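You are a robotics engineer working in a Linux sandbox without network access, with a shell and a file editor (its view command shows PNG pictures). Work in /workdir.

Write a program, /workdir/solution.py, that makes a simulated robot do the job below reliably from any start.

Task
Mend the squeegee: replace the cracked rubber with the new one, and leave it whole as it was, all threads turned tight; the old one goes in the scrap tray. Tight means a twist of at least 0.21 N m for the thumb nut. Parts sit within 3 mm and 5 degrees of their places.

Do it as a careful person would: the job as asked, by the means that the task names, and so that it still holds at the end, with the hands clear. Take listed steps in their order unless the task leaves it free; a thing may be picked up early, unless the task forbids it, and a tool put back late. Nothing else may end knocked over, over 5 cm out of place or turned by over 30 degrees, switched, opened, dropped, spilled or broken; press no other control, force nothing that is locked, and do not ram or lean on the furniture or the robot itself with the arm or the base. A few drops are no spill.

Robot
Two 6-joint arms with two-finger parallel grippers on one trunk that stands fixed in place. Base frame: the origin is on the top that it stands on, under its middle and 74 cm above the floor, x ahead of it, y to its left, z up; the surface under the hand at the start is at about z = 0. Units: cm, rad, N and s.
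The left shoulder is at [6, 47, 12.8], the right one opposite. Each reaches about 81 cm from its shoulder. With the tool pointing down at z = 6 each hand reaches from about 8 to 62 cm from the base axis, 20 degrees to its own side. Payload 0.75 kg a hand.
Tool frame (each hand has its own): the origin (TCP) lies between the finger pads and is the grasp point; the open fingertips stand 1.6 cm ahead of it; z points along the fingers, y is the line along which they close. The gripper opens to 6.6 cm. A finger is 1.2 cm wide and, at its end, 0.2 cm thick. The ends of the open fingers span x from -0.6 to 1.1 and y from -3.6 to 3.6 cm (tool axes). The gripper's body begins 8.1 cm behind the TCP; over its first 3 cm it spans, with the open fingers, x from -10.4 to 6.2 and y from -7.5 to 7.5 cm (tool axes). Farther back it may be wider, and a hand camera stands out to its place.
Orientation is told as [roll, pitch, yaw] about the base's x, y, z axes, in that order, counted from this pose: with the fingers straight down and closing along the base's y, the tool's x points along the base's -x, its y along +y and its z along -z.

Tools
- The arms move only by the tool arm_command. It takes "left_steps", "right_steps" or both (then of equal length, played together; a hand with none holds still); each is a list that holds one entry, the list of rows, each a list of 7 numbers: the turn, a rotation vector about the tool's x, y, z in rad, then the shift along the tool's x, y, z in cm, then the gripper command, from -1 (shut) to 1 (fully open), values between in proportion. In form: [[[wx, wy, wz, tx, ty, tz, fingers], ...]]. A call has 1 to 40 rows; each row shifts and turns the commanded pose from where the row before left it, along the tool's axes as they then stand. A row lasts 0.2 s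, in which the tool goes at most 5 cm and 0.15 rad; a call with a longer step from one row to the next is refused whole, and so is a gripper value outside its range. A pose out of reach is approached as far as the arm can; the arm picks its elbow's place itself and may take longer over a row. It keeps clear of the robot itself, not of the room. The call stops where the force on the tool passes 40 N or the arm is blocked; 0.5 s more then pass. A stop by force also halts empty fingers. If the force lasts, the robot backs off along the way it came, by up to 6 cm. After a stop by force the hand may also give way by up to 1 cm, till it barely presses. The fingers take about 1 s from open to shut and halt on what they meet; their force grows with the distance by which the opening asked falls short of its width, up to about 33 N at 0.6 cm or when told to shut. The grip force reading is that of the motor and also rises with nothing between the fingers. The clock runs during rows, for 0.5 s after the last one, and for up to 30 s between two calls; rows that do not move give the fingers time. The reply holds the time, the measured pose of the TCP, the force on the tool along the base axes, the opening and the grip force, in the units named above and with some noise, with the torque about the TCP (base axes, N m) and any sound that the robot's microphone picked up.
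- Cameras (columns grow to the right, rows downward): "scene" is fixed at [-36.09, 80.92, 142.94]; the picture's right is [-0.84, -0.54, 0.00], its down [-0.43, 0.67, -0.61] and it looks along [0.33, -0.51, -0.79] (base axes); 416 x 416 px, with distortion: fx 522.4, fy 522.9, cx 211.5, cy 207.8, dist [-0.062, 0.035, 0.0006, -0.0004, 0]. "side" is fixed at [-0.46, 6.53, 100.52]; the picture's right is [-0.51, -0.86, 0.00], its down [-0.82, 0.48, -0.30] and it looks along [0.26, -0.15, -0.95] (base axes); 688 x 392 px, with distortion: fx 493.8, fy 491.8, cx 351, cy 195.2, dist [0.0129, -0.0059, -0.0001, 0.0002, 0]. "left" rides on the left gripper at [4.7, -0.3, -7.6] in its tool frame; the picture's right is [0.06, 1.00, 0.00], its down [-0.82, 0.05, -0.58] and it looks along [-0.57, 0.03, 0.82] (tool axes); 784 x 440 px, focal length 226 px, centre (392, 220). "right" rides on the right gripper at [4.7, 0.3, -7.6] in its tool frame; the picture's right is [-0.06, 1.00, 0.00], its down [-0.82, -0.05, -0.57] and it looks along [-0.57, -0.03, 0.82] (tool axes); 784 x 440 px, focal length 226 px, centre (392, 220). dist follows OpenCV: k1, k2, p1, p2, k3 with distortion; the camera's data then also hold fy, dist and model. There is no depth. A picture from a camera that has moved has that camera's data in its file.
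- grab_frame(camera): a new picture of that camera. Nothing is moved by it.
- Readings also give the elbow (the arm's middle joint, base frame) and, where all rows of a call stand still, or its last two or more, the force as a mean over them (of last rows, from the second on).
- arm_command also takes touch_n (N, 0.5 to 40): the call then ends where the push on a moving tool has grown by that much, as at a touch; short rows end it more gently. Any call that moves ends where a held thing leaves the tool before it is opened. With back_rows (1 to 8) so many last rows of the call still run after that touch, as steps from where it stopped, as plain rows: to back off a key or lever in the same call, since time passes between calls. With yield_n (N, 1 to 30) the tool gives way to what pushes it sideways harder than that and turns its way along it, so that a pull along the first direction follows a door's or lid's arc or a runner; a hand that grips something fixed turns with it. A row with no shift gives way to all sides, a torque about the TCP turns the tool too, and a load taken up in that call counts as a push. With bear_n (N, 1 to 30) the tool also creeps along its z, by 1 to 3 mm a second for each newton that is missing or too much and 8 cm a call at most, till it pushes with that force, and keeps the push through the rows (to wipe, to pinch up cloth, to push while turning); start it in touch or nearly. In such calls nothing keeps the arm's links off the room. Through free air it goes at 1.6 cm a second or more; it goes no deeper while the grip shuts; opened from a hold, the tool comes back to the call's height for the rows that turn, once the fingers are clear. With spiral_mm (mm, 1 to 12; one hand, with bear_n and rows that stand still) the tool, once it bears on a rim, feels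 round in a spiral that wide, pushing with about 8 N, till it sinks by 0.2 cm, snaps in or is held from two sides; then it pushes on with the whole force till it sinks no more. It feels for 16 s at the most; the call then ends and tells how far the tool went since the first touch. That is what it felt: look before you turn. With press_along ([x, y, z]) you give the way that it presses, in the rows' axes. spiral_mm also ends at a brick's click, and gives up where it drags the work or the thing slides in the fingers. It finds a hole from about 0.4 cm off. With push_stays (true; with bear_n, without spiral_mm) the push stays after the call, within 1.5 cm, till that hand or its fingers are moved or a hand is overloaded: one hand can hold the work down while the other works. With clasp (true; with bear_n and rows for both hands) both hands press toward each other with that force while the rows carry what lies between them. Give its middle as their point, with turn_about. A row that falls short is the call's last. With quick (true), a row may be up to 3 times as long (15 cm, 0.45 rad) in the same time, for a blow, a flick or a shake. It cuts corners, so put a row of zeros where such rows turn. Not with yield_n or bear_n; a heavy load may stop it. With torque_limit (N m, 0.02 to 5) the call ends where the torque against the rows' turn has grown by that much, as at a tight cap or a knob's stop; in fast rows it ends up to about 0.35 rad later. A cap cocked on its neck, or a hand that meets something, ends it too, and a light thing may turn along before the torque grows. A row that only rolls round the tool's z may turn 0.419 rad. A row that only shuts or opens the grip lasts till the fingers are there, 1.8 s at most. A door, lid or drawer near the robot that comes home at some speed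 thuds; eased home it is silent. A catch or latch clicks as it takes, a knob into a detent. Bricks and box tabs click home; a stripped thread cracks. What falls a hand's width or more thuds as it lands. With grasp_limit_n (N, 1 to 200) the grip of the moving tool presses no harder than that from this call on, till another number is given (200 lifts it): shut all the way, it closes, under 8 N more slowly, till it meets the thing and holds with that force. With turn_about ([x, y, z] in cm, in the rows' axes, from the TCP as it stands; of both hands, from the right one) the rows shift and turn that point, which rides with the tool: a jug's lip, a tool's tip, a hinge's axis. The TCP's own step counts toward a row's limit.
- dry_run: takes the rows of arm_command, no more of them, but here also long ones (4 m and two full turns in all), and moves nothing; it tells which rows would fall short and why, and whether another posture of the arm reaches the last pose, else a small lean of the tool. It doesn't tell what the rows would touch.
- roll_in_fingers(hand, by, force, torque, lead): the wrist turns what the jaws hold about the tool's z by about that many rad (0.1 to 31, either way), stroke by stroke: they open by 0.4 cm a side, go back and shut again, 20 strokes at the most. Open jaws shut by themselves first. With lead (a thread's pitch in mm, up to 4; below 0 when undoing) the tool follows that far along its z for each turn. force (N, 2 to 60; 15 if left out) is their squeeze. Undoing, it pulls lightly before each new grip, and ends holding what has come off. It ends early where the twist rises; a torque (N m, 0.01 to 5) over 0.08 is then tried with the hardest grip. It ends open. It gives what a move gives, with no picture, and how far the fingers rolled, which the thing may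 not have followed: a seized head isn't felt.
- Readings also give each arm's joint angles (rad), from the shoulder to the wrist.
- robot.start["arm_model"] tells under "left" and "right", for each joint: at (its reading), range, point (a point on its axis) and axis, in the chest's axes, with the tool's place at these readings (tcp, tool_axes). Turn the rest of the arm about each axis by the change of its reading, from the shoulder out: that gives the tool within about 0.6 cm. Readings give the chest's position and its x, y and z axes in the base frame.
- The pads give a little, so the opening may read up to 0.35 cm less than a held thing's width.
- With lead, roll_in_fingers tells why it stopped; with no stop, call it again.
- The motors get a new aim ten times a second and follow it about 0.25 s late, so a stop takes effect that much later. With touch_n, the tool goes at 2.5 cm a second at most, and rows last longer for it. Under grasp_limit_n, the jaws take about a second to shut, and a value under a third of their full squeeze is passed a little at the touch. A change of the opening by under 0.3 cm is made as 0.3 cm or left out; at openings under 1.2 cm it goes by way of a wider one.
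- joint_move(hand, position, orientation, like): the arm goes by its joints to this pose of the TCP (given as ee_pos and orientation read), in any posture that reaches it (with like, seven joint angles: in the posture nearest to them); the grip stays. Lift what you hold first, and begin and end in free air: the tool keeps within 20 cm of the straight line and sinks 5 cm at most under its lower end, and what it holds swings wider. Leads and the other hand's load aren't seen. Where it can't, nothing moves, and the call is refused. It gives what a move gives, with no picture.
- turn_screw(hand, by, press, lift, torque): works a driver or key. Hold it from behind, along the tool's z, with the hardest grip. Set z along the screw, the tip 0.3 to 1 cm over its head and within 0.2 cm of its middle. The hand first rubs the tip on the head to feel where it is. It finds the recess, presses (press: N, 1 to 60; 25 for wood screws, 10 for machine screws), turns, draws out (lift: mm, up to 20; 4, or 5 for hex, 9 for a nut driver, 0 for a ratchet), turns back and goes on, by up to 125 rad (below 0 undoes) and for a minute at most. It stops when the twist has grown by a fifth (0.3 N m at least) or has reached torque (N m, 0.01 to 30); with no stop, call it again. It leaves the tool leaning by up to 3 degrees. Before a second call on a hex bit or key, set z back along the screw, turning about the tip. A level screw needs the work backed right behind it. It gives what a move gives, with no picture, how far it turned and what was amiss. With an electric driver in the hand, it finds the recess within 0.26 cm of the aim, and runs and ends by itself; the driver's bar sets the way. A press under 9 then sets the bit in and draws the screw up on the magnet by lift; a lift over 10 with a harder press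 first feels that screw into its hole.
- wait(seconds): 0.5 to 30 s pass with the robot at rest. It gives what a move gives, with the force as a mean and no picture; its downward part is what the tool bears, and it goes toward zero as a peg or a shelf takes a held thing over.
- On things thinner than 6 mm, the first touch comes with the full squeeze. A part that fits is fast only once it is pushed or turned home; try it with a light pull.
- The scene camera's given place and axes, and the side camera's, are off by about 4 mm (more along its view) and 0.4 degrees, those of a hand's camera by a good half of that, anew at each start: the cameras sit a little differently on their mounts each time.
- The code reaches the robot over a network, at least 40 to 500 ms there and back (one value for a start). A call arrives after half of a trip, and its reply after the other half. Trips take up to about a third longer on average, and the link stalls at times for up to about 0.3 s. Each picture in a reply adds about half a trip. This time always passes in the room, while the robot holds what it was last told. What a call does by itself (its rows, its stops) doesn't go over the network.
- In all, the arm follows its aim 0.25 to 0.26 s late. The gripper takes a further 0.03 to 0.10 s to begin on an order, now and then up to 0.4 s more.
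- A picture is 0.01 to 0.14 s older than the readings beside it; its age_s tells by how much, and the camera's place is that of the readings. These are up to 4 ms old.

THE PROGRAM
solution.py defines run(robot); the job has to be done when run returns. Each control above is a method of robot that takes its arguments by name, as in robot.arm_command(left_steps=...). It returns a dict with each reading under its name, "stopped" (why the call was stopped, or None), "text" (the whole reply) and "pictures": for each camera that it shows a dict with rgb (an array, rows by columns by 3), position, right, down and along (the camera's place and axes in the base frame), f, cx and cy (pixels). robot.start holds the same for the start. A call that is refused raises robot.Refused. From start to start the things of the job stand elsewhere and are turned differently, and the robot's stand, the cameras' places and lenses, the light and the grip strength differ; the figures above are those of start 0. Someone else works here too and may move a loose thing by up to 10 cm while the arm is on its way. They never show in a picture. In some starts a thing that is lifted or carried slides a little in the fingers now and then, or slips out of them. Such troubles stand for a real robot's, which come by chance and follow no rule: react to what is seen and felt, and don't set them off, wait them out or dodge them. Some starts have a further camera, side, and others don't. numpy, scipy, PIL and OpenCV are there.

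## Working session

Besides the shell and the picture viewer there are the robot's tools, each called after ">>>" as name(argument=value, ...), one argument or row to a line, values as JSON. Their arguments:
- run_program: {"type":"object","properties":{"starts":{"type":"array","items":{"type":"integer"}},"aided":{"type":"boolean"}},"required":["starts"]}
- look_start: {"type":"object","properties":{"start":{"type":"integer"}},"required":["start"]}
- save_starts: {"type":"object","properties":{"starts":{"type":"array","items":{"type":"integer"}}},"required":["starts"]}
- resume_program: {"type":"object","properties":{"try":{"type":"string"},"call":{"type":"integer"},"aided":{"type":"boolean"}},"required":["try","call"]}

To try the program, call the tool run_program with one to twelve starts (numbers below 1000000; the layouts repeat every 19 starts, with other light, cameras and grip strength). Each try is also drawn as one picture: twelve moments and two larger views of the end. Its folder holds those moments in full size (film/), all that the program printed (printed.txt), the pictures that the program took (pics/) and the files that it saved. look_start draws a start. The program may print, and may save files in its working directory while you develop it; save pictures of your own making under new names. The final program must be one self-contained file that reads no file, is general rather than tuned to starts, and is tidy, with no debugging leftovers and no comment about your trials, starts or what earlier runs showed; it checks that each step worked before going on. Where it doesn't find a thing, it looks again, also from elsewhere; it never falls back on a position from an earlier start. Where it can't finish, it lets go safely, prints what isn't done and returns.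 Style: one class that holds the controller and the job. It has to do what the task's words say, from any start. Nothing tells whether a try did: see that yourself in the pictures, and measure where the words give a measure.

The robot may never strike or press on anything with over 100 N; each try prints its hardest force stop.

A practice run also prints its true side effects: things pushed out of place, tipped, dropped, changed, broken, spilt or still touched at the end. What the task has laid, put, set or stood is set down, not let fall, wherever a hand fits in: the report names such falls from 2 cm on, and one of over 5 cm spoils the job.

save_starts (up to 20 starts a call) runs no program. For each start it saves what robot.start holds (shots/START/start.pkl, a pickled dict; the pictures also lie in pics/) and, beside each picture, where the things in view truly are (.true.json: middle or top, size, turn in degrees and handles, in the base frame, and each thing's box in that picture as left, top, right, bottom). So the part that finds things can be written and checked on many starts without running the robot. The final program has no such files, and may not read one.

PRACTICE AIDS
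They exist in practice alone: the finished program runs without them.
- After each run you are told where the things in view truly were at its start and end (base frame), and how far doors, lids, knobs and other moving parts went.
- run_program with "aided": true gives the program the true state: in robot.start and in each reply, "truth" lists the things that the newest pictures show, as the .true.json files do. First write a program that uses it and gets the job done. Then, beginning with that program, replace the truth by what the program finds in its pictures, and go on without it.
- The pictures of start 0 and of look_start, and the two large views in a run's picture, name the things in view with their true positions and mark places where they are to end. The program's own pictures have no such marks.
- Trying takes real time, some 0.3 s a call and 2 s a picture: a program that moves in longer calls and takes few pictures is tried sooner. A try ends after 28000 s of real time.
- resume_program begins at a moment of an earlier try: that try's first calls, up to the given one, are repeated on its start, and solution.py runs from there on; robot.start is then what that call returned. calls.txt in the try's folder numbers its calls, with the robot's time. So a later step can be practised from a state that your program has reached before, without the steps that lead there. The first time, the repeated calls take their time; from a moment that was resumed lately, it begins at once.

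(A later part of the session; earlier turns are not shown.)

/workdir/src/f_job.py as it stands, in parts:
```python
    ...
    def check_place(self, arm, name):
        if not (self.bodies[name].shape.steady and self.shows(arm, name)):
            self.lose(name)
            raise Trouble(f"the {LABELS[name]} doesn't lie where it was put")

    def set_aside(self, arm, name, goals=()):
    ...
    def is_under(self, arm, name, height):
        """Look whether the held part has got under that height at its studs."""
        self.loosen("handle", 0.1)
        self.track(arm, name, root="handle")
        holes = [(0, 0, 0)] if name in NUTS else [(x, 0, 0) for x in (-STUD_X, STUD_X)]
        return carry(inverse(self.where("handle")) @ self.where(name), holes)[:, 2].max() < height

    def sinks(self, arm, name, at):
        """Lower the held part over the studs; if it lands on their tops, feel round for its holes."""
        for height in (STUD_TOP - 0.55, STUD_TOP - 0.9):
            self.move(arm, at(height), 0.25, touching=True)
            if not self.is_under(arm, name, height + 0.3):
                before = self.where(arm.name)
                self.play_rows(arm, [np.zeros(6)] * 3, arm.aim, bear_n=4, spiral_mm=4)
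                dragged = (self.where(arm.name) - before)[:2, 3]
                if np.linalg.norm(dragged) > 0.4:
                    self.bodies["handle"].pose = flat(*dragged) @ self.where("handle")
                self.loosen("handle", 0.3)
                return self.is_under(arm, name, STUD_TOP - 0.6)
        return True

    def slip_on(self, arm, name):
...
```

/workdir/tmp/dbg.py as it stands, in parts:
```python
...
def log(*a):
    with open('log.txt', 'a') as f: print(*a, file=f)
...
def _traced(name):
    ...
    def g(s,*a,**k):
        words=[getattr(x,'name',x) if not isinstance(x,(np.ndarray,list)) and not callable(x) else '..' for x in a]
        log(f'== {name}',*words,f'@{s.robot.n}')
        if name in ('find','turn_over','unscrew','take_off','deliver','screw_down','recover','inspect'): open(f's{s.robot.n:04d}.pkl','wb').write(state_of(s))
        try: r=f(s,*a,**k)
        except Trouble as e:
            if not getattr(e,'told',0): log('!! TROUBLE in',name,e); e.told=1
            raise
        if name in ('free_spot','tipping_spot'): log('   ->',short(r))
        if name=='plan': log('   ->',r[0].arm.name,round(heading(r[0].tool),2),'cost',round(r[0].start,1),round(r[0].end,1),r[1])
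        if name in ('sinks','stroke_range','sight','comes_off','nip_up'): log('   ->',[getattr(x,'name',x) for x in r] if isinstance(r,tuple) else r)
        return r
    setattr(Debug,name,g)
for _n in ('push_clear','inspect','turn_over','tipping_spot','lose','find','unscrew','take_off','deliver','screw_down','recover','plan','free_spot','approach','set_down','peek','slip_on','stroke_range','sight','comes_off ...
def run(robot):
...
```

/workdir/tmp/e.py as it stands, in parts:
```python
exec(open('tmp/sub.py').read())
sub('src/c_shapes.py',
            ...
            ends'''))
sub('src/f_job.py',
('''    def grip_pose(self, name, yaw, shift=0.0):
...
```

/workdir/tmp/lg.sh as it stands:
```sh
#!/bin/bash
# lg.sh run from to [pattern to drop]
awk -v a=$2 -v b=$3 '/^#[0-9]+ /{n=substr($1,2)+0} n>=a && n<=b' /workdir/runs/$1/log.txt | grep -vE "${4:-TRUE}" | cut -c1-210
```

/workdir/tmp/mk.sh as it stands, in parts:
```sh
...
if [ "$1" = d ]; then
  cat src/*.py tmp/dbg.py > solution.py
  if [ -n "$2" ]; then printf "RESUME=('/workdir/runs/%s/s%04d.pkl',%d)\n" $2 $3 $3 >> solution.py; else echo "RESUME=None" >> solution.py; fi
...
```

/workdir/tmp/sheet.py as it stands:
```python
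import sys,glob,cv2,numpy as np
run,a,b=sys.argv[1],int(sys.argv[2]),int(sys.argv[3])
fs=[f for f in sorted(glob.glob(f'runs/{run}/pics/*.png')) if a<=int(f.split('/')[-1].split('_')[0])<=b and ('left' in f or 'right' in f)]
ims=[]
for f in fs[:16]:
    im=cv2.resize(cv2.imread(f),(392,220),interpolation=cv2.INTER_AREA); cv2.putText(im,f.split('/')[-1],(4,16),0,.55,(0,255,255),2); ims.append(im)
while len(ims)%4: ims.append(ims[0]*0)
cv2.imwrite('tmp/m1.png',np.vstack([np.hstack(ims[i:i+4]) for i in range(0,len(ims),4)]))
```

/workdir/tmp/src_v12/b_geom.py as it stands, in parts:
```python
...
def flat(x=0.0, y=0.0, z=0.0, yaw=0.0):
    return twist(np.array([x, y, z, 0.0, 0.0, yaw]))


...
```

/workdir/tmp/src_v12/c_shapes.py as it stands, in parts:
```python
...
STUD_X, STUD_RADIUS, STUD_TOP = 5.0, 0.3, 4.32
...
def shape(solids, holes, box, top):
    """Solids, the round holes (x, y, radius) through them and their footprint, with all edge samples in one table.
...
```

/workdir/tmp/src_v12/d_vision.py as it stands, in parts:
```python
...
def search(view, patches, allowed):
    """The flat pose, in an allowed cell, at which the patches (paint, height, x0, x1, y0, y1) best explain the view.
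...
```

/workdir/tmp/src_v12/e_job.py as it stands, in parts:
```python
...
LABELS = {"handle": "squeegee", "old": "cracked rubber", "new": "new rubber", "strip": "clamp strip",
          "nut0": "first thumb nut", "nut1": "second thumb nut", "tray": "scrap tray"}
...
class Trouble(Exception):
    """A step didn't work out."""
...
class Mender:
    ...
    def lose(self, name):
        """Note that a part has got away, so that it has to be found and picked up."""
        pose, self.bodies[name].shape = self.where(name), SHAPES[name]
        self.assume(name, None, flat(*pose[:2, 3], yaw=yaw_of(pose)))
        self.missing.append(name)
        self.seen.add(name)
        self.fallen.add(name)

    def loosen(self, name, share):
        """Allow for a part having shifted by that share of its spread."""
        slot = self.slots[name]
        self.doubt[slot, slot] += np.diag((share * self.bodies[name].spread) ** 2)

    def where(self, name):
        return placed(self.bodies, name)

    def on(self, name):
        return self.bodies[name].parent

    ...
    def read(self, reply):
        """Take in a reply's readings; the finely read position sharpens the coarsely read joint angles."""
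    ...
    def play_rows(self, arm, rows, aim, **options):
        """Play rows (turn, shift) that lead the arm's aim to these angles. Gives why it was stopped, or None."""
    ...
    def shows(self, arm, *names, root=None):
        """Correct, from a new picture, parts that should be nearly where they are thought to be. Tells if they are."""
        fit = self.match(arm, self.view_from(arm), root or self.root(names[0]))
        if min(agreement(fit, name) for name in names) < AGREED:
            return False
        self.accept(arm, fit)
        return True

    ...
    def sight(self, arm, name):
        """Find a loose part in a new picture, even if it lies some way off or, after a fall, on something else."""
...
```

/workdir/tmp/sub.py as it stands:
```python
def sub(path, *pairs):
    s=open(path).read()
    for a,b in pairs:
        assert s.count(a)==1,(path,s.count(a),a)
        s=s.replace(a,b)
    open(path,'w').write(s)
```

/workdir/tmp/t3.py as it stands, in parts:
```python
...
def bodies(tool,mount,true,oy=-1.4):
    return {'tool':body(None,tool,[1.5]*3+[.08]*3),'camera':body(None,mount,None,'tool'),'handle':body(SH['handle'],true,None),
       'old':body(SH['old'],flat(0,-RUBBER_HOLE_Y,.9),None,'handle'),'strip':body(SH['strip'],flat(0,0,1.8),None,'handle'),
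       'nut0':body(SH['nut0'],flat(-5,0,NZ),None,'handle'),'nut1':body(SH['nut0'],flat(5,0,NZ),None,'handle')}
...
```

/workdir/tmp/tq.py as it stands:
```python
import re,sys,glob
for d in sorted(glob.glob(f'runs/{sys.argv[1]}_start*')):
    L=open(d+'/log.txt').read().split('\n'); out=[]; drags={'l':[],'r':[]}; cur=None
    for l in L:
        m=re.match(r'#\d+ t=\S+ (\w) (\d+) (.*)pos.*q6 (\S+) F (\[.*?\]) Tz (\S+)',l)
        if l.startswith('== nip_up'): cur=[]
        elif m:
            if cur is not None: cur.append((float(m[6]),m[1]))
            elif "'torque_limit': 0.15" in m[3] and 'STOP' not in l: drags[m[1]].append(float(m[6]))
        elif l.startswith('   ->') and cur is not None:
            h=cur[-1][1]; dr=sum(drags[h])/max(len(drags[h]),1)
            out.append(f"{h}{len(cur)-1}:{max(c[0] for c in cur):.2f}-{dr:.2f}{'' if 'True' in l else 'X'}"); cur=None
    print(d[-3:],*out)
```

>>> run_program(
  starts=[176,177,178,179,180,181,182,183,184,185,186,187],
  aided=false,
)

```text
start 176: the program ran to its end; ended at 1197 s after 628 calls; force stops 0; side effects: none; picture: runs/057_start176/film.png
truly, at the start (base frame, cm): squeegee handle middle [15.0, -23.1, 2.2], turned -98.0 degrees; new rubber middle [32.0, -24.3, 0.5], turned -47.0 degrees; clamp strip middle [11.8, -22.7, 2.2], turned -98.0 degrees; thumb nut middle [12.5, -17.7, 3.3], turned -98.0 degrees; thumb nut middle [11.1, -27.6, 3.3], turned -98.0 degrees; cracked rubber middle [10.4, -22.5, 1.4], turned -98.0 degrees; scrap top [24.2, -0.5, 0.4], turned 17.0 degrees; lid middle [62.0, 79.0, 8.1], turned -80.0 degrees
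truly, at the end (base frame, cm): squeegee handle middle [15.3, -22.9, 2.2], turned -108.0 degrees; new rubber middle [10.9, -21.6, 1.3], turned -108.0 degrees; clamp strip middle [12.3, -21.9, 2.2], turned -108.0 degrees; thumb nut middle [13.7, -17.2, 3.3], turned -47.0 degrees; thumb nut middle [10.6, -26.7, 3.3], turned -148.0 degrees; cracked rubber middle [24.1, -0.4, 0.9], turned -163.0 degrees; scrap top [24.2, -0.6, 0.4], turned 17.0 degrees
The squeegee is mended.

start 177: the program ran to its end; ended at 1032 s after 641 calls; force stops 0; side effects: none; picture: runs/057_start177/film.png
truly, at the start (base frame, cm): squeegee handle middle [20.6, -2.9, 2.2], turned -62.0 degrees; new rubber middle [16.8, -23.1, 0.5], turned 30.0 degrees; clamp strip middle [17.7, -4.4, 2.2], turned -62.0 degrees; thumb nut middle [15.4, 0.0, 3.3], turned -62.0 degrees; thumb nut middle [20.1, -8.8, 3.3], turned -62.0 degrees; cracked rubber middle [16.5, -5.0, 1.4], turned -62.0 degrees; scrap top [16.0, 24.3, 0.4], turned -81.0 degrees; squeegee leaflet middle [50.5, 8.6, 13.3], turned -83.0 degrees; scrap tray middle [16.0, 24.3, 1.3], turned -81.0 degrees
truly, at the end (base frame, cm): squeegee handle middle [20.6, -2.9, 2.2], turned -82.0 degrees; new rubber middle [16.0, -3.5, 1.3], turned -82.0 degrees; clamp strip middle [17.5, -3.2, 2.2], turned -82.0 degrees; thumb nut middle [16.8, 1.7, 3.3], turned -61.0 degrees; thumb nut middle [18.1, -8.2, 3.3], turned -107.0 degrees; cracked rubber middle [16.0, 24.0, 0.9], turned -81.0 degrees; scrap top [16.0, 24.3, 0.4], turned -81.0 degrees; scrap tray middle [16.0, 24.3, 1.3], turned -81.0 degrees
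The squeegee is mended.

start 178: the program ran to its end; ended at 963 s after 601 calls; force stops 0; side effects: none; picture: runs/057_start178/film.png
truly, at the start (base frame, cm): squeegee handle middle [14.8, -4.0, 2.2], turned -101.0 degrees; new rubber middle [16.3, -24.1, 0.5], turned -29.0 degrees; clamp strip middle [11.7, -3.4, 2.2], turned -101.0 degrees; thumb nut middle [12.6, 1.5, 3.3], turned -101.0 degrees; thumb nut middle [10.7, -8.3, 3.3], turned -101.0 degrees; cracked rubber middle [10.3, -3.1, 1.4], turned -101.0 degrees; scrap top [22.1, 22.0, 0.4], turned -76.0 degrees; squeegee leaflet middle [49.3, -7.2, 13.3], turned -89.0 degrees; scrap tray middle [22.1, 22.0, 1.3], turned -76.0 degrees
truly, at the end (base frame, cm): squeegee handle middle [14.8, -4.7, 2.2], turned -109.0 degrees; new rubber middle [10.4, -3.1, 1.3], turned -109.0 degrees; clamp strip middle [11.7, -3.6, 2.2], turned -109.0 degrees; thumb nut middle [13.4, 1.1, 3.3], turned -65.0 degrees; thumb nut middle [10.1, -8.3, 3.3], turned -55.0 degrees; cracked rubber middle [22.0, 21.9, 0.9], turned -76.0 degrees; scrap top [22.1, 22.0, 0.4], turned -76.0 degrees; scrap tray middle [22.1, 22.0, 1.3], turned -76.0 degrees
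Trouble: the clamp strip doesn't show where it should be.
Trouble: the clamp strip has been moved.
The squeegee is mended.

start 179: the program ran to its end; ended at 1094 s after 636 calls; force stops 0; side effects: none; picture: runs/057_start179/film.png
truly, at the start (base frame, cm): squeegee handle middle [24.5, -2.5, 2.2], turned -101.0 degrees; new rubber middle [42.0, 4.4, 0.5], turned -56.0 degrees; clamp strip middle [21.3, -1.9, 2.2], turned -101.0 degrees; thumb nut middle [22.2, 3.1, 3.3], turned -101.0 degrees; thumb nut middle [20.4, -6.8, 3.3], turned -101.0 degrees; cracked rubber middle [20.0, -1.6, 1.4], turned -101.0 degrees; scrap top [26.1, 27.3, 0.4], turned -92.0 degrees; scrap tray middle [26.1, 27.3, 1.3], turned -92.0 degrees; squeegee leaflet middle [61.9, -4.1, 13.3], turned -90.0 degrees
truly, at the end (base frame, cm): squeegee handle middle [24.1, -3.7, 2.2], turned -106.0 degrees; new rubber middle [19.6, -2.5, 1.3], turned -106.0 degrees; clamp strip middle [20.9, -2.8, 2.2], turned -106.0 degrees; thumb nut middle [22.3, 2.0, 3.3], turned 168.0 degrees; thumb nut middle [19.5, -7.6, 3.3], turned -88.0 degrees; cracked rubber middle [26.1, 27.0, 0.9], turned -92.0 degrees; scrap top [26.1, 27.3, 0.4], turned -92.0 degrees; scrap tray middle [26.1, 27.3, 1.3], turned -92.0 degrees
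The squeegee is mended.

start 180: the program ran to its end; ended at 1108 s after 599 calls; force stops 0; side effects: none; picture: runs/057_start180/film.png
truly, at the start (base frame, cm): squeegee handle middle [22.7, -9.4, 2.2], turned -86.0 degrees; new rubber middle [39.5, -5.2, 0.5], turned 129.0 degrees; clamp strip middle [19.5, -9.6, 2.2], turned -86.0 degrees; thumb nut middle [19.2, -4.6, 3.3], turned -86.0 degrees; thumb nut middle [19.8, -14.6, 3.3], turned -86.0 degrees; cracked rubber middle [18.1, -9.7, 1.4], turned -86.0 degrees; scrap top [29.7, 16.9, 0.4], turned 153.0 degrees; scrap tray middle [29.7, 16.9, 1.3], turned 153.0 degrees; squeegee leaflet middle [63.2, 18.4, 13.3], turned -94.0 degrees
truly, at the end (base frame, cm): squeegee handle middle [22.4, -8.9, 2.2], turned -93.0 degrees; new rubber middle [17.9, -8.6, 1.3], turned -93.0 degrees; clamp strip middle [19.1, -8.7, 2.2], turned -93.0 degrees; thumb nut middle [19.4, -3.8, 3.3], turned -75.0 degrees; thumb nut middle [18.9, -13.8, 3.3], turned -64.0 degrees; cracked rubber middle [29.4, 16.9, 0.9], turned -27.0 degrees; scrap top [29.7, 16.9, 0.4], turned 153.0 degrees; scrap tray middle [29.7, 16.9, 1.3], turned 153.0 degrees
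The squeegee is mended.

start 181: the program ran to its end; ended at 1096 s after 688 calls; force stops 0; side effects: none; picture: runs/057_start181/film.png
truly, at the start (base frame, cm): squeegee handle middle [19.6, -28.0, 2.2], turned -94.0 degrees; new rubber middle [54.4, -36.1, 0.5], turned -172.0 degrees; clamp strip middle [16.4, -27.8, 2.2], turned -94.0 degrees; thumb nut middle [16.7, -22.8, 3.3], turned -94.0 degrees; thumb nut middle [16.0, -32.8, 3.3], turned -94.0 degrees; cracked rubber middle [15.0, -27.7, 1.4], turned -94.0 degrees; scrap top [31.4, 17.5, 0.4], turned -100.0 degrees; scrap tray middle [31.4, 17.5, 1.3], turned -100.0 degrees
truly, at the end (base frame, cm): squeegee handle middle [20.3, -28.4, 2.2], turned -107.0 degrees; new rubber middle [15.8, -27.2, 1.3], turned -106.0 degrees; clamp strip middle [17.3, -27.4, 2.2], turned -107.0 degrees; thumb nut middle [18.6, -22.7, 3.3], turned -119.0 degrees; thumb nut middle [15.7, -32.3, 3.3], turned -31.0 degrees; cracked rubber middle [31.2, 17.3, 0.9], turned -100.0 degrees; scrap top [31.4, 17.5, 0.4], turned -100.0 degrees; scrap tray middle [31.4, 17.5, 1.3], turned -100.0 degrees
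Trouble: the cracked rubber doesn't show where it should be.
Trouble: the cracked rubber has been moved.
The squeegee is mended.

start 182: the program ran to its end; ended at 1062 s after 604 calls; force stops 0; side effects: none; picture: runs/057_start182/film.png
truly, at the start (base frame, cm): squeegee handle middle [21.8, 1.4, 2.2], turned -109.0 degrees; new rubber middle [22.0, -23.3, 0.5], turned 175.0 degrees; clamp strip middle [18.7, 2.4, 2.2], turned -109.0 degrees; thumb nut middle [20.3, 7.1, 3.3], turned -109.0 degrees; thumb nut middle [17.1, -2.3, 3.3], turned -109.0 degrees; cracked rubber middle [17.4, 2.9, 1.4], turned -109.0 degrees; scrap top [26.7, 30.2, 0.4], turned -76.0 degrees; scrap tray middle [26.7, 30.2, 1.3], turned -76.0 degrees; squeegee leaflet middle [49.7, -3.9, 13.3], turned -81.0 degrees
truly, at the end (base frame, cm): squeegee handle middle [22.0, 0.8, 2.2], turned -119.0 degrees; new rubber middle [18.0, 3.1, 1.3], turned -119.0 degrees; clamp strip middle [19.1, 2.3, 2.2], turned -119.0 degrees; thumb nut middle [21.6, 6.8, 3.3], turned -122.0 degrees; thumb nut middle [16.8, -2.0, 3.3], turned -68.0 degrees; cracked rubber middle [26.5, 29.7, 0.9], turned -76.0 degrees; scrap top [26.8, 30.1, 0.4], turned -76.0 degrees; scrap tray middle [26.8, 30.1, 1.3], turned -76.0 degrees
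The squeegee is mended.

start 183: the program ran to its end; ended at 1201 s after 677 calls; force stops 0; side effects: none; picture: runs/057_start183/film.png
truly, at the start (base frame, cm): squeegee handle middle [35.6, -19.6, 2.2], turned -125.0 degrees; new rubber middle [22.5, -41.4, 0.5], turned -58.0 degrees; clamp strip middle [32.9, -17.8, 2.2], turned -125.0 degrees; thumb nut middle [35.8, -13.7, 3.3], turned -125.0 degrees; thumb nut middle [30.1, -21.9, 3.3], turned -125.0 degrees; cracked rubber middle [31.8, -17.0, 1.4], turned -125.0 degrees; scrap top [29.3, 21.7, 0.4], turned -102.0 degrees; squeegee leaflet middle [61.6, -18.9, 13.3], turned -82.0 degrees; scrap tray middle [29.3, 21.7, 1.3], turned -102.0 degrees
truly, at the end (base frame, cm): squeegee handle middle [35.4, -19.9, 2.2], turned -130.0 degrees; new rubber middle [31.9, -16.9, 1.3], turned -130.0 degrees; clamp strip middle [32.9, -17.8, 2.2], turned -130.0 degrees; thumb nut middle [36.1, -14.0, 3.3], turned -148.0 degrees; thumb nut middle [29.7, -21.6, 3.3], turned 179.0 degrees; cracked rubber middle [29.0, 21.5, 0.9], turned -102.0 degrees; scrap top [29.3, 21.6, 0.4], turned -102.0 degrees; scrap tray middle [29.3, 21.6, 1.3], turned -102.0 degrees; squeegee leaflet middle [61.6, -18.9, 13.3], turned -82.0 degrees
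The squeegee is mended.

start 184: the program ran to its end; ended at 1084 s after 597 calls; force stops 0; side effects: none; picture: runs/057_start184/film.png
truly, at the start (base frame, cm): squeegee handle middle [21.4, -16.3, 2.2], turned -99.0 degrees; new rubber middle [26.6, -36.1, 0.5], turned -142.0 degrees; clamp strip middle [18.1, -15.8, 2.2], turned -99.0 degrees; thumb nut middle [18.9, -10.9, 3.3], turned -99.0 degrees; thumb nut middle [17.4, -20.8, 3.3], turned -99.0 degrees; cracked rubber middle [16.8, -15.6, 1.4], turned -99.0 degrees; scrap top [22.6, 8.9, 0.4], turned -106.0 degrees; lid middle [62.0, 74.0, 8.1], turned -80.0 degrees; squeegee leaflet middle [54.7, -23.7, 13.3], turned -101.0 degrees; empty brown ink tub middle [62.0, 74.0, 4.1], turned -80.0 degrees
truly, at the end (base frame, cm): squeegee handle middle [22.0, -15.6, 2.2], turned -108.0 degrees; new rubber middle [17.6, -14.1, 1.3], turned -108.0 degrees; clamp strip middle [19.0, -14.5, 2.2], turned -108.0 degrees; thumb nut middle [20.5, -9.8, 3.3], turned -115.0 degrees; thumb nut middle [17.3, -19.3, 3.3], turned -45.0 degrees; cracked rubber middle [22.6, 8.6, 0.9], turned -106.0 degrees; scrap top [22.6, 8.9, 0.4], turned -106.0 degrees; squeegee leaflet middle [54.7, -23.7, 13.3], turned -101.0 degrees; lid middle [62.0, 74.0, 8.1], turned -80.0 degrees; scrap tray middle [22.6, 8.9, 1.3], turned -106.0 degrees
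The squeegee is mended.

start 185: the program ran to its end; ended at 1095 s after 702 calls; force stops 0; side effects: none; picture: runs/057_start185/film.png
truly, at the start (base frame, cm): squeegee handle middle [16.1, 5.0, 2.2], turned -68.0 degrees; new rubber middle [29.3, -34.0, 0.5], turned 52.0 degrees; clamp strip middle [13.1, 3.8, 2.2], turned -68.0 degrees; thumb nut middle [11.2, 8.5, 3.3], turned -68.0 degrees; thumb nut middle [15.0, -0.8, 3.3], turned -68.0 degrees; cracked rubber middle [11.8, 3.3, 1.4], turned -68.0 degrees; scrap top [32.6, 30.3, 0.4], turned -101.0 degrees; squeegee leaflet middle [52.9, -7.1, 13.3], turned -80.0 degrees; scrap tray middle [32.6, 30.3, 1.3], turned -101.0 degrees
truly, at the end (base frame, cm): squeegee handle middle [14.8, 8.5, 2.2], turned -83.0 degrees; new rubber middle [10.2, 7.8, 1.3], turned -83.0 degrees; clamp strip middle [11.6, 8.1, 2.2], turned -83.0 degrees; thumb nut middle [10.9, 13.0, 3.3], turned -145.0 degrees; thumb nut middle [12.2, 3.1, 3.3], turned -161.0 degrees; cracked rubber middle [32.6, 30.4, 0.9], turned -102.0 degrees; scrap top [32.6, 30.3, 0.4], turned -101.0 degrees; scrap tray middle [32.6, 30.3, 1.3], turned -101.0 degrees
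Trouble: the new rubber doesn't lie where it was put.
The squeegee is mended.

start 186: the program ran to its end; ended at 1245 s after 630 calls; force stops 0; side effects: none; picture: runs/057_start186/film.png
truly, at the start (base frame, cm): squeegee handle middle [26.4, 7.5, 2.2], turned -144.0 degrees; new rubber middle [26.3, -18.3, 0.5], turned 127.0 degrees; clamp strip middle [24.6, 10.1, 2.2], turned -144.0 degrees; thumb nut middle [28.6, 13.0, 3.3], turned -144.0 degrees; thumb nut middle [20.5, 7.2, 3.3], turned -144.0 degrees; cracked rubber middle [23.7, 11.2, 1.4], turned -144.0 degrees; scrap top [24.1, 34.2, 0.4], turned -106.0 degrees; squeegee leaflet middle [52.9, -5.9, 13.3], turned -92.0 degrees; scrap tray middle [24.1, 34.2, 1.3], turned -106.0 degrees
truly, at the end (base frame, cm): squeegee handle middle [27.3, 6.5, 2.2], turned -146.0 degrees; new rubber middle [24.7, 10.2, 1.3], turned -146.0 degrees; clamp strip middle [25.5, 9.0, 2.2], turned -146.0 degrees; thumb nut middle [29.7, 11.9, 3.3], turned -145.0 degrees; thumb nut middle [21.4, 6.4, 3.3], turned -75.0 degrees; cracked rubber middle [23.9, 34.0, 0.9], turned -106.0 degrees; scrap top [24.1, 34.2, 0.4], turned -106.0 degrees; scrap tray middle [24.1, 34.2, 1.3], turned -106.0 degrees
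The squeegee is mended.

start 187: the program ran to its end; ended at 1155 s after 619 calls; force stops 0; side effects: none; picture: runs/057_start187/film.png
truly, at the start (base frame, cm): squeegee handle middle [33.8, 2.5, 2.2], turned -78.0 degrees; new rubber middle [54.6, -17.1, 0.5], turned -123.0 degrees; clamp strip middle [30.6, 1.9, 2.2], turned -78.0 degrees; thumb nut middle [29.6, 6.8, 3.3], turned -78.0 degrees; thumb nut middle [31.6, -3.0, 3.3], turned -78.0 degrees; cracked rubber middle [29.2, 1.6, 1.4], turned -78.0 degrees; scrap top [28.5, 26.5, 0.4], turned -87.0 degrees; scrap tray middle [28.5, 26.5, 1.3], turned -87.0 degrees; squeegee leaflet middle [57.5, 16.2, 13.3], turned -86.0 degrees
truly, at the end (base frame, cm): squeegee handle middle [35.4, 1.6, 2.2], turned -93.0 degrees; new rubber middle [30.8, 1.9, 1.3], turned -93.0 degrees; clamp strip middle [32.3, 1.9, 2.2], turned -93.0 degrees; thumb nut middle [32.5, 6.8, 3.3], turned -88.0 degrees; thumb nut middle [31.9, -3.2, 3.3], turned -86.0 degrees; cracked rubber middle [28.8, 26.3, 0.9], turned -87.0 degrees; scrap top [28.6, 26.4, 0.4], turned -87.0 degrees; scrap tray middle [28.6, 26.4, 1.3], turned -87.0 degrees; squeegee leaflet middle [57.5, 16.2, 13.3], turned -86.0 degrees
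The squeegee is mended.
```

```bash
cd /workdir && python tmp/tq.py 057; n=$(grep -n "TROUBLE" runs/057_start185/log.txt | head -1 | cut -d: -f1); sed -n "$((n-34)),$((n+22))p" runs/057_start185/log.txt | grep -v "^     to" | cut -c1-190
```

```text
176 r13:0.49-0.06 r16:0.42-0.05X r4:0.46-0.05 r4:0.46-0.05 r4:0.45-0.05
177 r16:0.46-0.02X r3:0.49-0.02 r16:0.51-0.03 r5:0.42-0.03 r3:0.42-0.03
178 r6:0.49-0.04 r14:0.51-0.05 r7:0.47-0.05 r6:0.46-0.05
179 r4:0.46-0.02 r11:0.41-0.04 r3:0.47-0.04 r4:0.35-0.04
180 r5:0.39-0.04 r14:0.53-0.03 r8:0.46-0.03 r5:0.33-0.03
181 r16:0.32-0.04X r6:0.49-0.04 r12:0.50-0.02 r6:0.42-0.02 r10:0.44-0.02
182 l6:0.42-0.04 l13:0.40-0.05 l6:0.52-0.05 l4:0.47-0.05
183 r16:0.41-0.08X r7:0.48-0.08 r16:0.30-0.08X r4:0.65-0.08 r9:0.47-0.08 r5:0.53-0.08
184 r16:0.52-0.07 r8:0.49-0.07 r6:0.57-0.07 r12:0.53-0.07
185 l9:0.55-0.05 l11:0.44-0.06 l10:0.50-0.06 l6:0.41-0.06
186 l12:0.42-0.06 l7:0.47-0.04 l8:0.43-0.04 l4:0.45-0.04
187 l7:0.38-0.08 r5:0.37-0.05 l12:0.45-0.08 r6:0.44-0.05
#283 t=460.6 r 5  pos [12.29, 3.51, 6.64] q6 2.688 F [0.0, -2.9, -2.6] Tz 0.02 gap 5.22 32.0   
#284 grab right
   fit handle  {'handle': '24/25+7/9', 'new': '83/83+47/57'} tool [ 0.07 -0.04 -0.02 -0.    0.    0.  ]
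       handle None [12.86, 3.59, 0.0, -0.32, -0.01, -67.65]
       new right [-0.02, 0.02, 2.07, -179.63, -0.2, -179.81] on handle [-0.01, -1.37, 5.04, 0.11, -0.26, -0.04]
#285 t=462.4 r 5  pos [12.25, 3.46, 6.15] q6 2.688 F [1.1, 5.8, -0.7] Tz -0.01 gap 5.22 31.8   
#286 grab right
   fit handle  {'handle': '23/24+7/9', 'new': '84/84+52/57'} tool [ 0.01 -0.01 -0.01 -0.   -0.   -0.  ]
       handle None [12.86, 3.58, 0.0, -0.32, -0.01, -67.7]
       new right [-0.05, 0.02, 2.08, -179.62, -0.3, -179.79] on handle [0.02, -1.43, 4.55, -0.01, 0.18, -0.12]
== sinks right new .. @286
#287 t=464.8 r 8  pos [12.4, 3.41, 5.94] q6 2.686 F [-0.1, -3.1, 0.8] Tz 0.01 gap 5.22 32.6   
#288 grab right
   fit handle  {'handle': '23/24+7/9', 'new': '83/84+49/57'} tool [-0.   -0.   -0.04 -0.   -0.   -0.  ]
       handle None [12.87, 3.59, 0.0, -0.32, -0.01, -67.69]
       new right [-0.05, 0.02, 2.07, -179.43, -0.18, -179.74] on handle [0.14, -1.31, 4.38, 0.64, -0.13, 0.05]
#289 t=480.8 r 3 {'bear_n': 4, 'spiral_mm': 4} pos [13.19, 2.96, 2.48] q6 2.686 F [6.3, 12.6, 7.0] Tz 0.05 gap 5.22 32.4   ['the right tool went since the first touch: [0.68, -0.62, -0.09]']
#290 grab right
   fit handle  {'handle': '15/17+39/50', 'new': '85/85+31/38'} tool [-0.   -0.    0.03 -0.   -0.   -0.  ]
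       handle None [13.89, 3.12, 0.0, -0.32, -0.01, -68.33]
       new right [0.07, 0.02, 1.95, -179.39, 1.41, -179.74] on handle [-0.14, -1.39, 0.99, 1.82, -0.55, 0.01]
   -> True
#291 t=482.6 r 5  pos [13.17, 2.94, 2.48] q6 2.69 F [4.6, 7.7, 6.3] Tz -0.01 gap 5.22 31.6   
#292 t=483.5 r 2  pos [13.14, 2.93, 2.48] q6 2.691 F [6.1, 15.6, 8.8] Tz 0.05 gap 5.22 32.0   
#293 t=484.9 r 3  pos [12.52, 2.76, 2.39] q6 2.702 F [1.2, -0.5, 2.5] Tz 0.07 gap 6.44 0.9   
#294 t=487.1 r 8  pos [11.72, 2.37, 7.22] q6 2.705 F [-1.0, -2.6, -1.4] Tz -0.02 gap 6.41 0.1   
#295 grab right
   fit handle  {'handle': '0/25+4/61', 'new': '1/94+30/46'} tool [ 0.02  0.04  0.02  0.   -0.   -0.  ]
== lose new @295
!! TROUBLE in slip_on the new rubber doesn't lie where it was put
== recover @295
#296 t=488.8 r 5  pos [11.79, 2.23, 8.47] q6 2.714 F [1.0, 6.2, 2.5] Tz -0.06 gap 6.41 0.0   
== find new @296
#297 t=490.0 l 3  pos [29.94, 47.92, 24.14] q6 -0.005 F [-0.1, 1.9, -0.1] Tz -0.05 gap 6.61 0.1   
#298 t=495.3 r 23  pos [30.03, -48.05, 22.89] q6 0.026 F [1.0, 0.5, -5.0] Tz -0.01 gap 6.41 0.0   
#299 t=499.5 l 18  pos [11.73, 1.84, 12.58] q6 1.864 F [0.2, -0.2, 0.6] Tz 0.04 gap 6.61 0.0   
== sight left new @299
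#300 grab left
   fit new  {'new': '116/120+58/82'} tool [-0.08 -0.26  0.8  -0.01 -0.    0.  ]
   fit new guess0 {'new': '116/120+58/82'} tool [-0.01 -0.2   0.8  -0.01 -0.    0.  ]
   fit new guess0 {'new': '116/120+42/82'} tool [-0.03 -0.21  0.79 -0.01 -0.    0.  ]
   fit new guess0 {'new': '116/120+59/82'} tool [-0.01  0.02  0.01 -0.   -0.   -0.  ]
   fit new guess0 {'new': '116/120+42/82'} tool [-0.01  0.02  0.01 -0.   -0.   -0.  ]
   fit new guess35 {'new': '116/120+59/82'} tool [-0.26 -0.04  0.   -0.   -0.   -0.  ]
   fit new guess-35 {'new': '116/120+59/82'} tool [ 0.25  0.09 -0.01  0.    0.    0.  ]
   fit new guess0 {'new': '116/120+59/82'} tool [ 0.01 -0.04 -0.01  0.    0.   -0.  ]
   fit new guess0 {'new': '116/120+42/82'} tool [ 0.01 -0.04 -0.01  0.    0.   -0.  ]
   fit new guess-35 {'new': '116/120+59/82'} tool [ 0.45  0.08 -0.02  0.    0.    0.01]
   fit new guess0 {'new': '116/120+59/82'} tool [ 0.09  0.01 -0.02  0.    0.    0.  ]
```

```bash
cd /workdir && tmp/lg.sh 057_start185 300 345 "^     to|^   fit|^#" | cut -c1-150 | head -50; grep -c spiral runs/0{37,46,54,57}_*/log.txt | grep -v ":0"; ls runs/057_start185/pics | grep -E "^3[0-4].*png" | tr '\n' ' '; python tmp/sheet.py 057_start185 304 345
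```

```text
       new None [11.67, 2.18, 0.01, 0.01, 0.03, -68.85]
   -> True
== deliver new @300
== push_clear new @300
== plan new .. @300
   -> left 5.08 cost 36.3 0.0 True
== sight left new @302
       new None [11.64, 2.18, 0.01, 0.01, 0.08, -68.69]
   -> True
== sight left new @311
       new None [10.33, 7.84, 0.02, 0.02, 0.14, -77.15]
   -> True
== plan new .. @312
   -> left 4.94 cost 6.1 8.2 True
== approach left new 4.936662677506446 .. @312
== sight left new @314
       new None [10.32, 7.84, 0.02, 0.02, 0.2, -77.16]
   -> True
       new None [10.26, 7.92, 0.03, 0.04, 0.32, -77.09]
       new None [10.24, 7.93, 0.03, 0.03, 0.38, -77.09]
       new left [-5.87, -0.01, 2.82, -179.54, -8.31, -179.64]
== slip_on left new @325
== peek left new handle .. @325
       new left [-5.87, -0.02, 2.82, -179.67, -8.33, -179.59]
== sight left handle @329
       handle None [11.69, 8.0, -0.0, -0.01, -0.01, -78.61]
       new left [-5.87, -0.02, 2.82, -179.72, -8.34, -179.58] on handle [3.03, -6.97, 7.29, 0.51, -0.95, 9.98]
   -> True
       handle None [11.67, 7.92, -0.0, -0.02, -0.01, -78.52]
       new left [-5.86, -0.01, 2.82, -179.67, -8.42, -179.61] on handle [-0.06, -1.24, 5.25, -0.05, -0.1, -0.01]
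       handle None [11.67, 7.91, -0.0, -0.03, -0.01, -78.31]
       new left [-5.87, -0.01, 2.83, -179.63, -8.43, -179.63] on handle [-0.09, -1.35, 4.58, -0.0, 0.24, -0.27]
       handle None [11.66, 7.92, -0.0, -0.03, -0.02, -78.19]
       new left [-5.86, -0.01, 2.83, -179.58, -8.45, -179.63] on handle [0.07, -1.37, 4.7, 0.08, -0.1, -0.18]
       handle None [11.67, 7.91, -0.0, -0.02, -0.02, -78.13]
       new left [-5.86, -0.01, 2.83, -179.78, -8.48, -179.63] on handle [-0.1, -1.37, 4.57, -0.17, 0.19, -0.13]
runs/037_start140/log.txt:1
runs/037_start141/log.txt:1
runs/037_start142/log.txt:1
runs/037_start145/log.txt:1
runs/037_start148/log.txt:2
runs/037_start150/log.txt:1
runs/046_start152/log.txt:1
runs/046_start154/log.txt:1
runs/046_start156/log.txt:3
runs/046_start158/log.txt:2
runs/046_start160/log.txt:1
runs/046_start161/log.txt:1
runs/046_start162/log.txt:1
runs/046_start163/log.txt:1
runs/054_start166/log.txt:1
runs/057_start176/log.txt:1
runs/057_start178/log.txt:1
runs/057_start180/log.txt:1
runs/057_start181/log.txt:1
runs/057_start182/log.txt:1
runs/057_start184/log.txt:1
runs/057_start185/log.txt:2
runs/057_start186/log.txt:2
runs/057_start187/log.txt:2
302_right.png 306_right.png 308_right.png 311_right.png 312_right.png 315_right.png 316_right.png 322_right.png 324_right.png 326_right.png 328_right.png 334_right.png 339_left.png 342_left.png 
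```

View /workdir/tmp/m1.png

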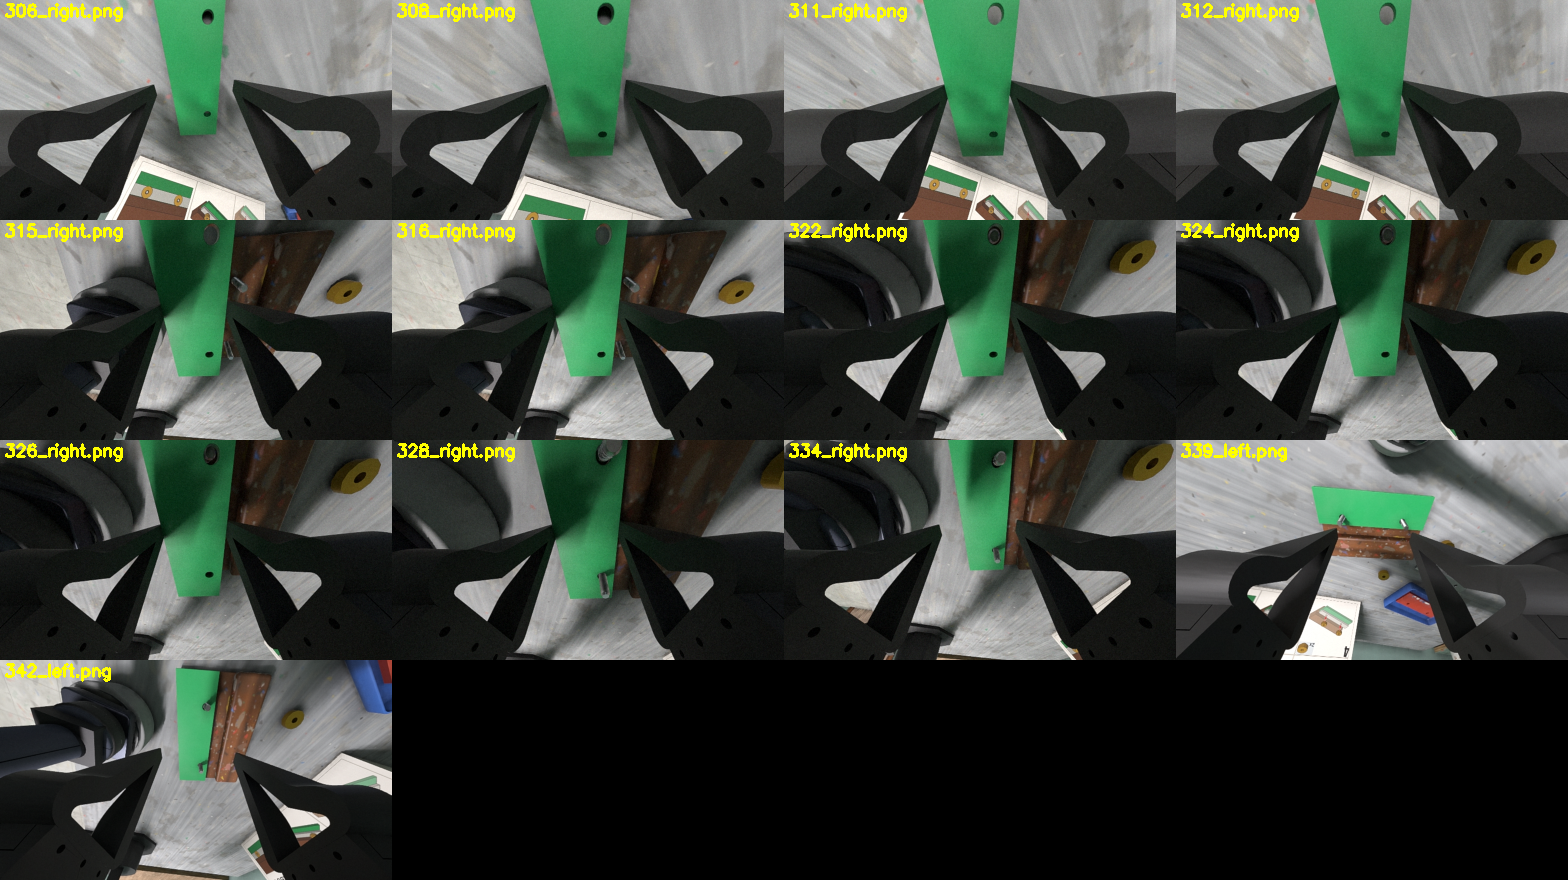

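```bash
cd /workdir && python - <<'E'
import glob,re
for f in sorted(sum([glob.glob(f'runs/{p}_*/log.txt') for p in ('037','046','052','054','057')],[])):
    L=open(f).read().split('\n')
    for i,l in enumerate(L):
        if 'spiral_mm' in l:
            who=[x for x in L[:i] if x.startswith('== sinks')][-1].split()[3]
            ms=[x for x in L[i+1:i+25] if x.startswith('     to')][:2]
            ok=[x for x in L[i+1:i+12] if x.startswith('   ->')][:1]
            print(f[5:8],f[14:17],who,re.search(r'pos \[.*?, .*?, (.*?)\]',l)[1],re.search(r'F \[.*?\]',l)[0],(re.search(r'touch: (\[.*?\])',l) or [0,'-'])[1],'STOP' in l,ok and ok[0][6:],[re.search(r'miss (\[.*?\])',m)[1] for m in ms][-1:])
E
```

```text
037 140 nut1 5.58 F [1.0, 0.2, -0.2] [0.51, -0.01, -0.96] True True ['[-0.4  0.9  3.7]']
037 141 new 2.7 F [-0.3, 9.6, 8.8] [0.46, -0.32, -0.17] False True ['[-1.5 -3.5 16.7]']
037 142 strip 3.36 F [6.3, 13.9, 7.2] [0.78, -0.65, -0.15] False True ['[6.3 3.5 8.6]']
037 145 nut0 5.53 F [11.5, 14.8, 7.8] [0.79, -0.83, -0.04] False True ['[ 7.2 -1.8  6.9]']
037 148 new 2.83 F [-0.8, -1.5, 0.5] [0.03, -0.15, -3.32] True True ['[ 0.6 -2.8  4.1]']
037 148 strip 3.92 F [-1.4, 1.4, 2.8] [0.43, -0.2, -2.52] True True ['[ 0.3 -2.1  2.4]']
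037 150 new 2.85 F [-1.6, -2.7, -0.3] [0.15, 0.57, -3.38] True True ['[ 1.8 -0.8  5.1]']
046 152 nut0 5.33 F [7.8, 16.5, 8.0] [1.04, -0.74, -0.06] False True ['[ 7.1 -3.9  9.2]']
046 154 nut0 5.3 F [3.6, 6.2, 3.4] [-0.13, -0.54, -0.98] True True ['[ 1.  -0.5  4.2]']
046 156 new 2.47 F [-6.5, -18.5, 6.6] [-0.45, 0.21, -0.3] False True ['[ 6.6 -1.2 11.1]']
046 156 nut0 5.23 F [2.6, -3.7, 3.7] [-0.31, 0.39, -0.96] True True ['[1.5 1.2 3.8]']
046 156 nut1 5.32 F [2.2, 4.1, 2.3] [0.02, 0.13, -0.99] True True ['[ 1.7 -0.6  3.3]']
046 158 new 2.49 F [0.6, 3.4, 1.5] [0.23, 0.26, -3.33] True True ['[-0.1 -1.   2.7]']
046 158 strip 3.24 F [0.5, 2.6, 4.6] [0.3, -0.18, -2.47] True True ['[-1.2 -1.4  4.7]']
046 160 strip 3.25 F [-1.3, -3.3, -0.8] [0.12, -0.56, -2.53] True True ['[1.8 0.3 4.4]']
046 161 nut0 5.4 F [0.6, -5.4, -2.9] [0.1, 0.06, -0.89] True True ['[1.2 0.9 2.2]']
046 162 new 2.5 F [10.6, 4.9, 10.2] [-0.45, -0.43, -0.56] False True ['[4.5 5.4 4.3]']
046 163 new 2.86 F [-0.2, 0.3, -0.9] [0.13, -0.13, -3.33] True True ['[1.7 0.1 9.3]']
052 208 nut0 5.1 F [-0.3, -5.7, -3.3] [-0.32, 0.31, -0.98] True True ['[-0.6  1.4  0.7]']
052 209 nut1 5.36 F [-0.5, -0.7, -0.3] [0.46, -0.38, -0.95] True True ['[-0.3 -1.   3.6]']
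052 211 strip 3.83 F [7.7, 12.1, 6.6] [-0.04, 0.0, -2.53] True True ['[ 1.3 -1.6  1.6]']
052 211 nut1 5.57 F [-9.1, -10.8, -4.2] [-0.06, -0.16, -0.94] True True ['[ 0.4 -0.   7.6]']
052 213 strip 3.4 F [4.7, -10.2, 7.9] [-0.5, 0.06, -2.54] True True ['[0.7 0.4 4.2]']
052 214 nut1 5.44 F [-0.4, 1.8, 2.5] [-0.11, 0.05, -0.92] True True ['[1.8 2.1 1.7]']
054 166 nut1 5.54 F [0.8, -4.8, 2.5] [-0.14, 0.58, -0.98] True True ['[-0.4  0.3  5.4]']
057 176 nut0 5.35 F [-1.1, -2.4, 0.3] [-0.59, 0.2, -0.99] True True ['[-0.9 -0.1  0.9]']
057 178 strip 4.13 F [-2.1, -3.8, 1.1] [-0.04, 0.05, -0.78] True True ['[1.1 0.3 3.6]']
057 180 nut0 5.35 F [-1.9, -5.4, -2.0] [-0.24, 0.06, -0.95] True True ['[ 0.8 -0.5  3.1]']
057 181 nut0 5.26 F [0.5, -0.6, -0.3] [0.02, 0.0, -0.87] True True ['[ 1.5 -0.4  0.9]']
057 182 nut0 5.05 F [-1.4, 3.0, -1.6] [-0.39, 0.43, -0.97] True True ['[ 0.8 -0.2  3.3]']
057 184 new 3.23 F [2.5, 2.3, 4.2] [-0.01, 0.38, -3.29] True True ['[-0.2 -1.   1.8]']
057 185 new 2.48 F [6.3, 12.6, 7.0] [0.68, -0.62, -0.09] False True ['[-0.4 -8.9 10.1]']
057 185 new 5.19 F [-0.7, 2.5, -1.2] [0.6, 0.01, -0.99] True False ['[ 1.2 -0.6 -2.8]']
057 186 strip 3.77 F [0.4, 1.8, 2.4] [-0.03, -0.34, -2.49] True True ['[-0.4  0.   3.1]']
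057 186 nut1 5.67 F [-0.6, 3.1, 0.2] [0.1, -0.2, -0.91] True False ['[-0.1 -0.6 -2.1]']
057 187 new 2.71 F [8.7, 15.2, 5.7] [0.78, -0.84, -0.14] False True ['[-5.9 -3.3  9. ]']
057 187 nut1 5.33 F [-1.6, -2.3, -0.1] [0.22, 0.59, -0.98] True True ['[ 0.8 -0.8  3.1]']
```

```bash
cd /workdir && python - <<'E'
exec(open('tmp/sub.py').read())
sub('src/f_job.py',
('''        """Lower the held part over the studs; if it lands on their tops, feel round for its holes."""''','''        """Lower the held part over the studs; if it lands on their tops, push it, then feel round for its holes."""'''),
('''                before = self.where(arm.name)
                self.play_rows(arm, [np.zeros(6)] * 3, arm.aim, bear_n=4, spiral_mm=4)
                dragged = (self.where(arm.name) - before)[:2, 3]
                if np.linalg.norm(dragged) > 0.4:
                    self.bodies["handle"].pose = flat(*dragged) @ self.where("handle")
                self.loosen("handle", 0.3)
                return self.is_under(arm, name, STUD_TOP - 0.6)
        return True
''','''                return self.yields(arm, name) or self.yields(arm, name, spiral_mm=4)
        return True

    def yields(self, arm, name, **seeking):
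        """Bear lightly on the held part, and look whether it has gone over the studs."""
        before = self.where(arm.name)
        self.play_rows(arm, [np.zeros(6)] * 10, arm.aim, bear_n=4, **seeking)
        dragged = (self.where(arm.name) - before)[:2, 3]
        if np.linalg.norm(dragged) > 0.4:
            self.bodies["handle"].pose = flat(*dragged) @ self.where("handle")
        self.loosen("handle", 0.3)
        return self.is_under(arm, name, STUD_TOP - 0.6)
'''),
('''        if not (self.bodies[name].shape.steady and self.shows(arm, name)):
            self.lose(name)
            raise Trouble(f"the {LABELS[name]} doesn't lie where it was put")
''','''        """Look whether a part lies where it was put, even if the handle or the tray has shifted with it."""
        if self.bodies[name].shape.steady:
            if self.shows(arm, name) or self.on(name) and self.sight(arm, self.on(name)) and self.shows(arm, name):
                return
        self.lose(name)
        raise Trouble(f"the {LABELS[name]} doesn't lie where it was put")
'''))
sub('tmp/dbg.py',("'nip_up','sinks'): _traced","'nip_up','sinks','yields'): _traced"),("if name in ('sinks','stroke_range'","if name in ('sinks','yields','stroke_range'"))
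E
tmp/mk.sh d
```

```text
(no output)
```

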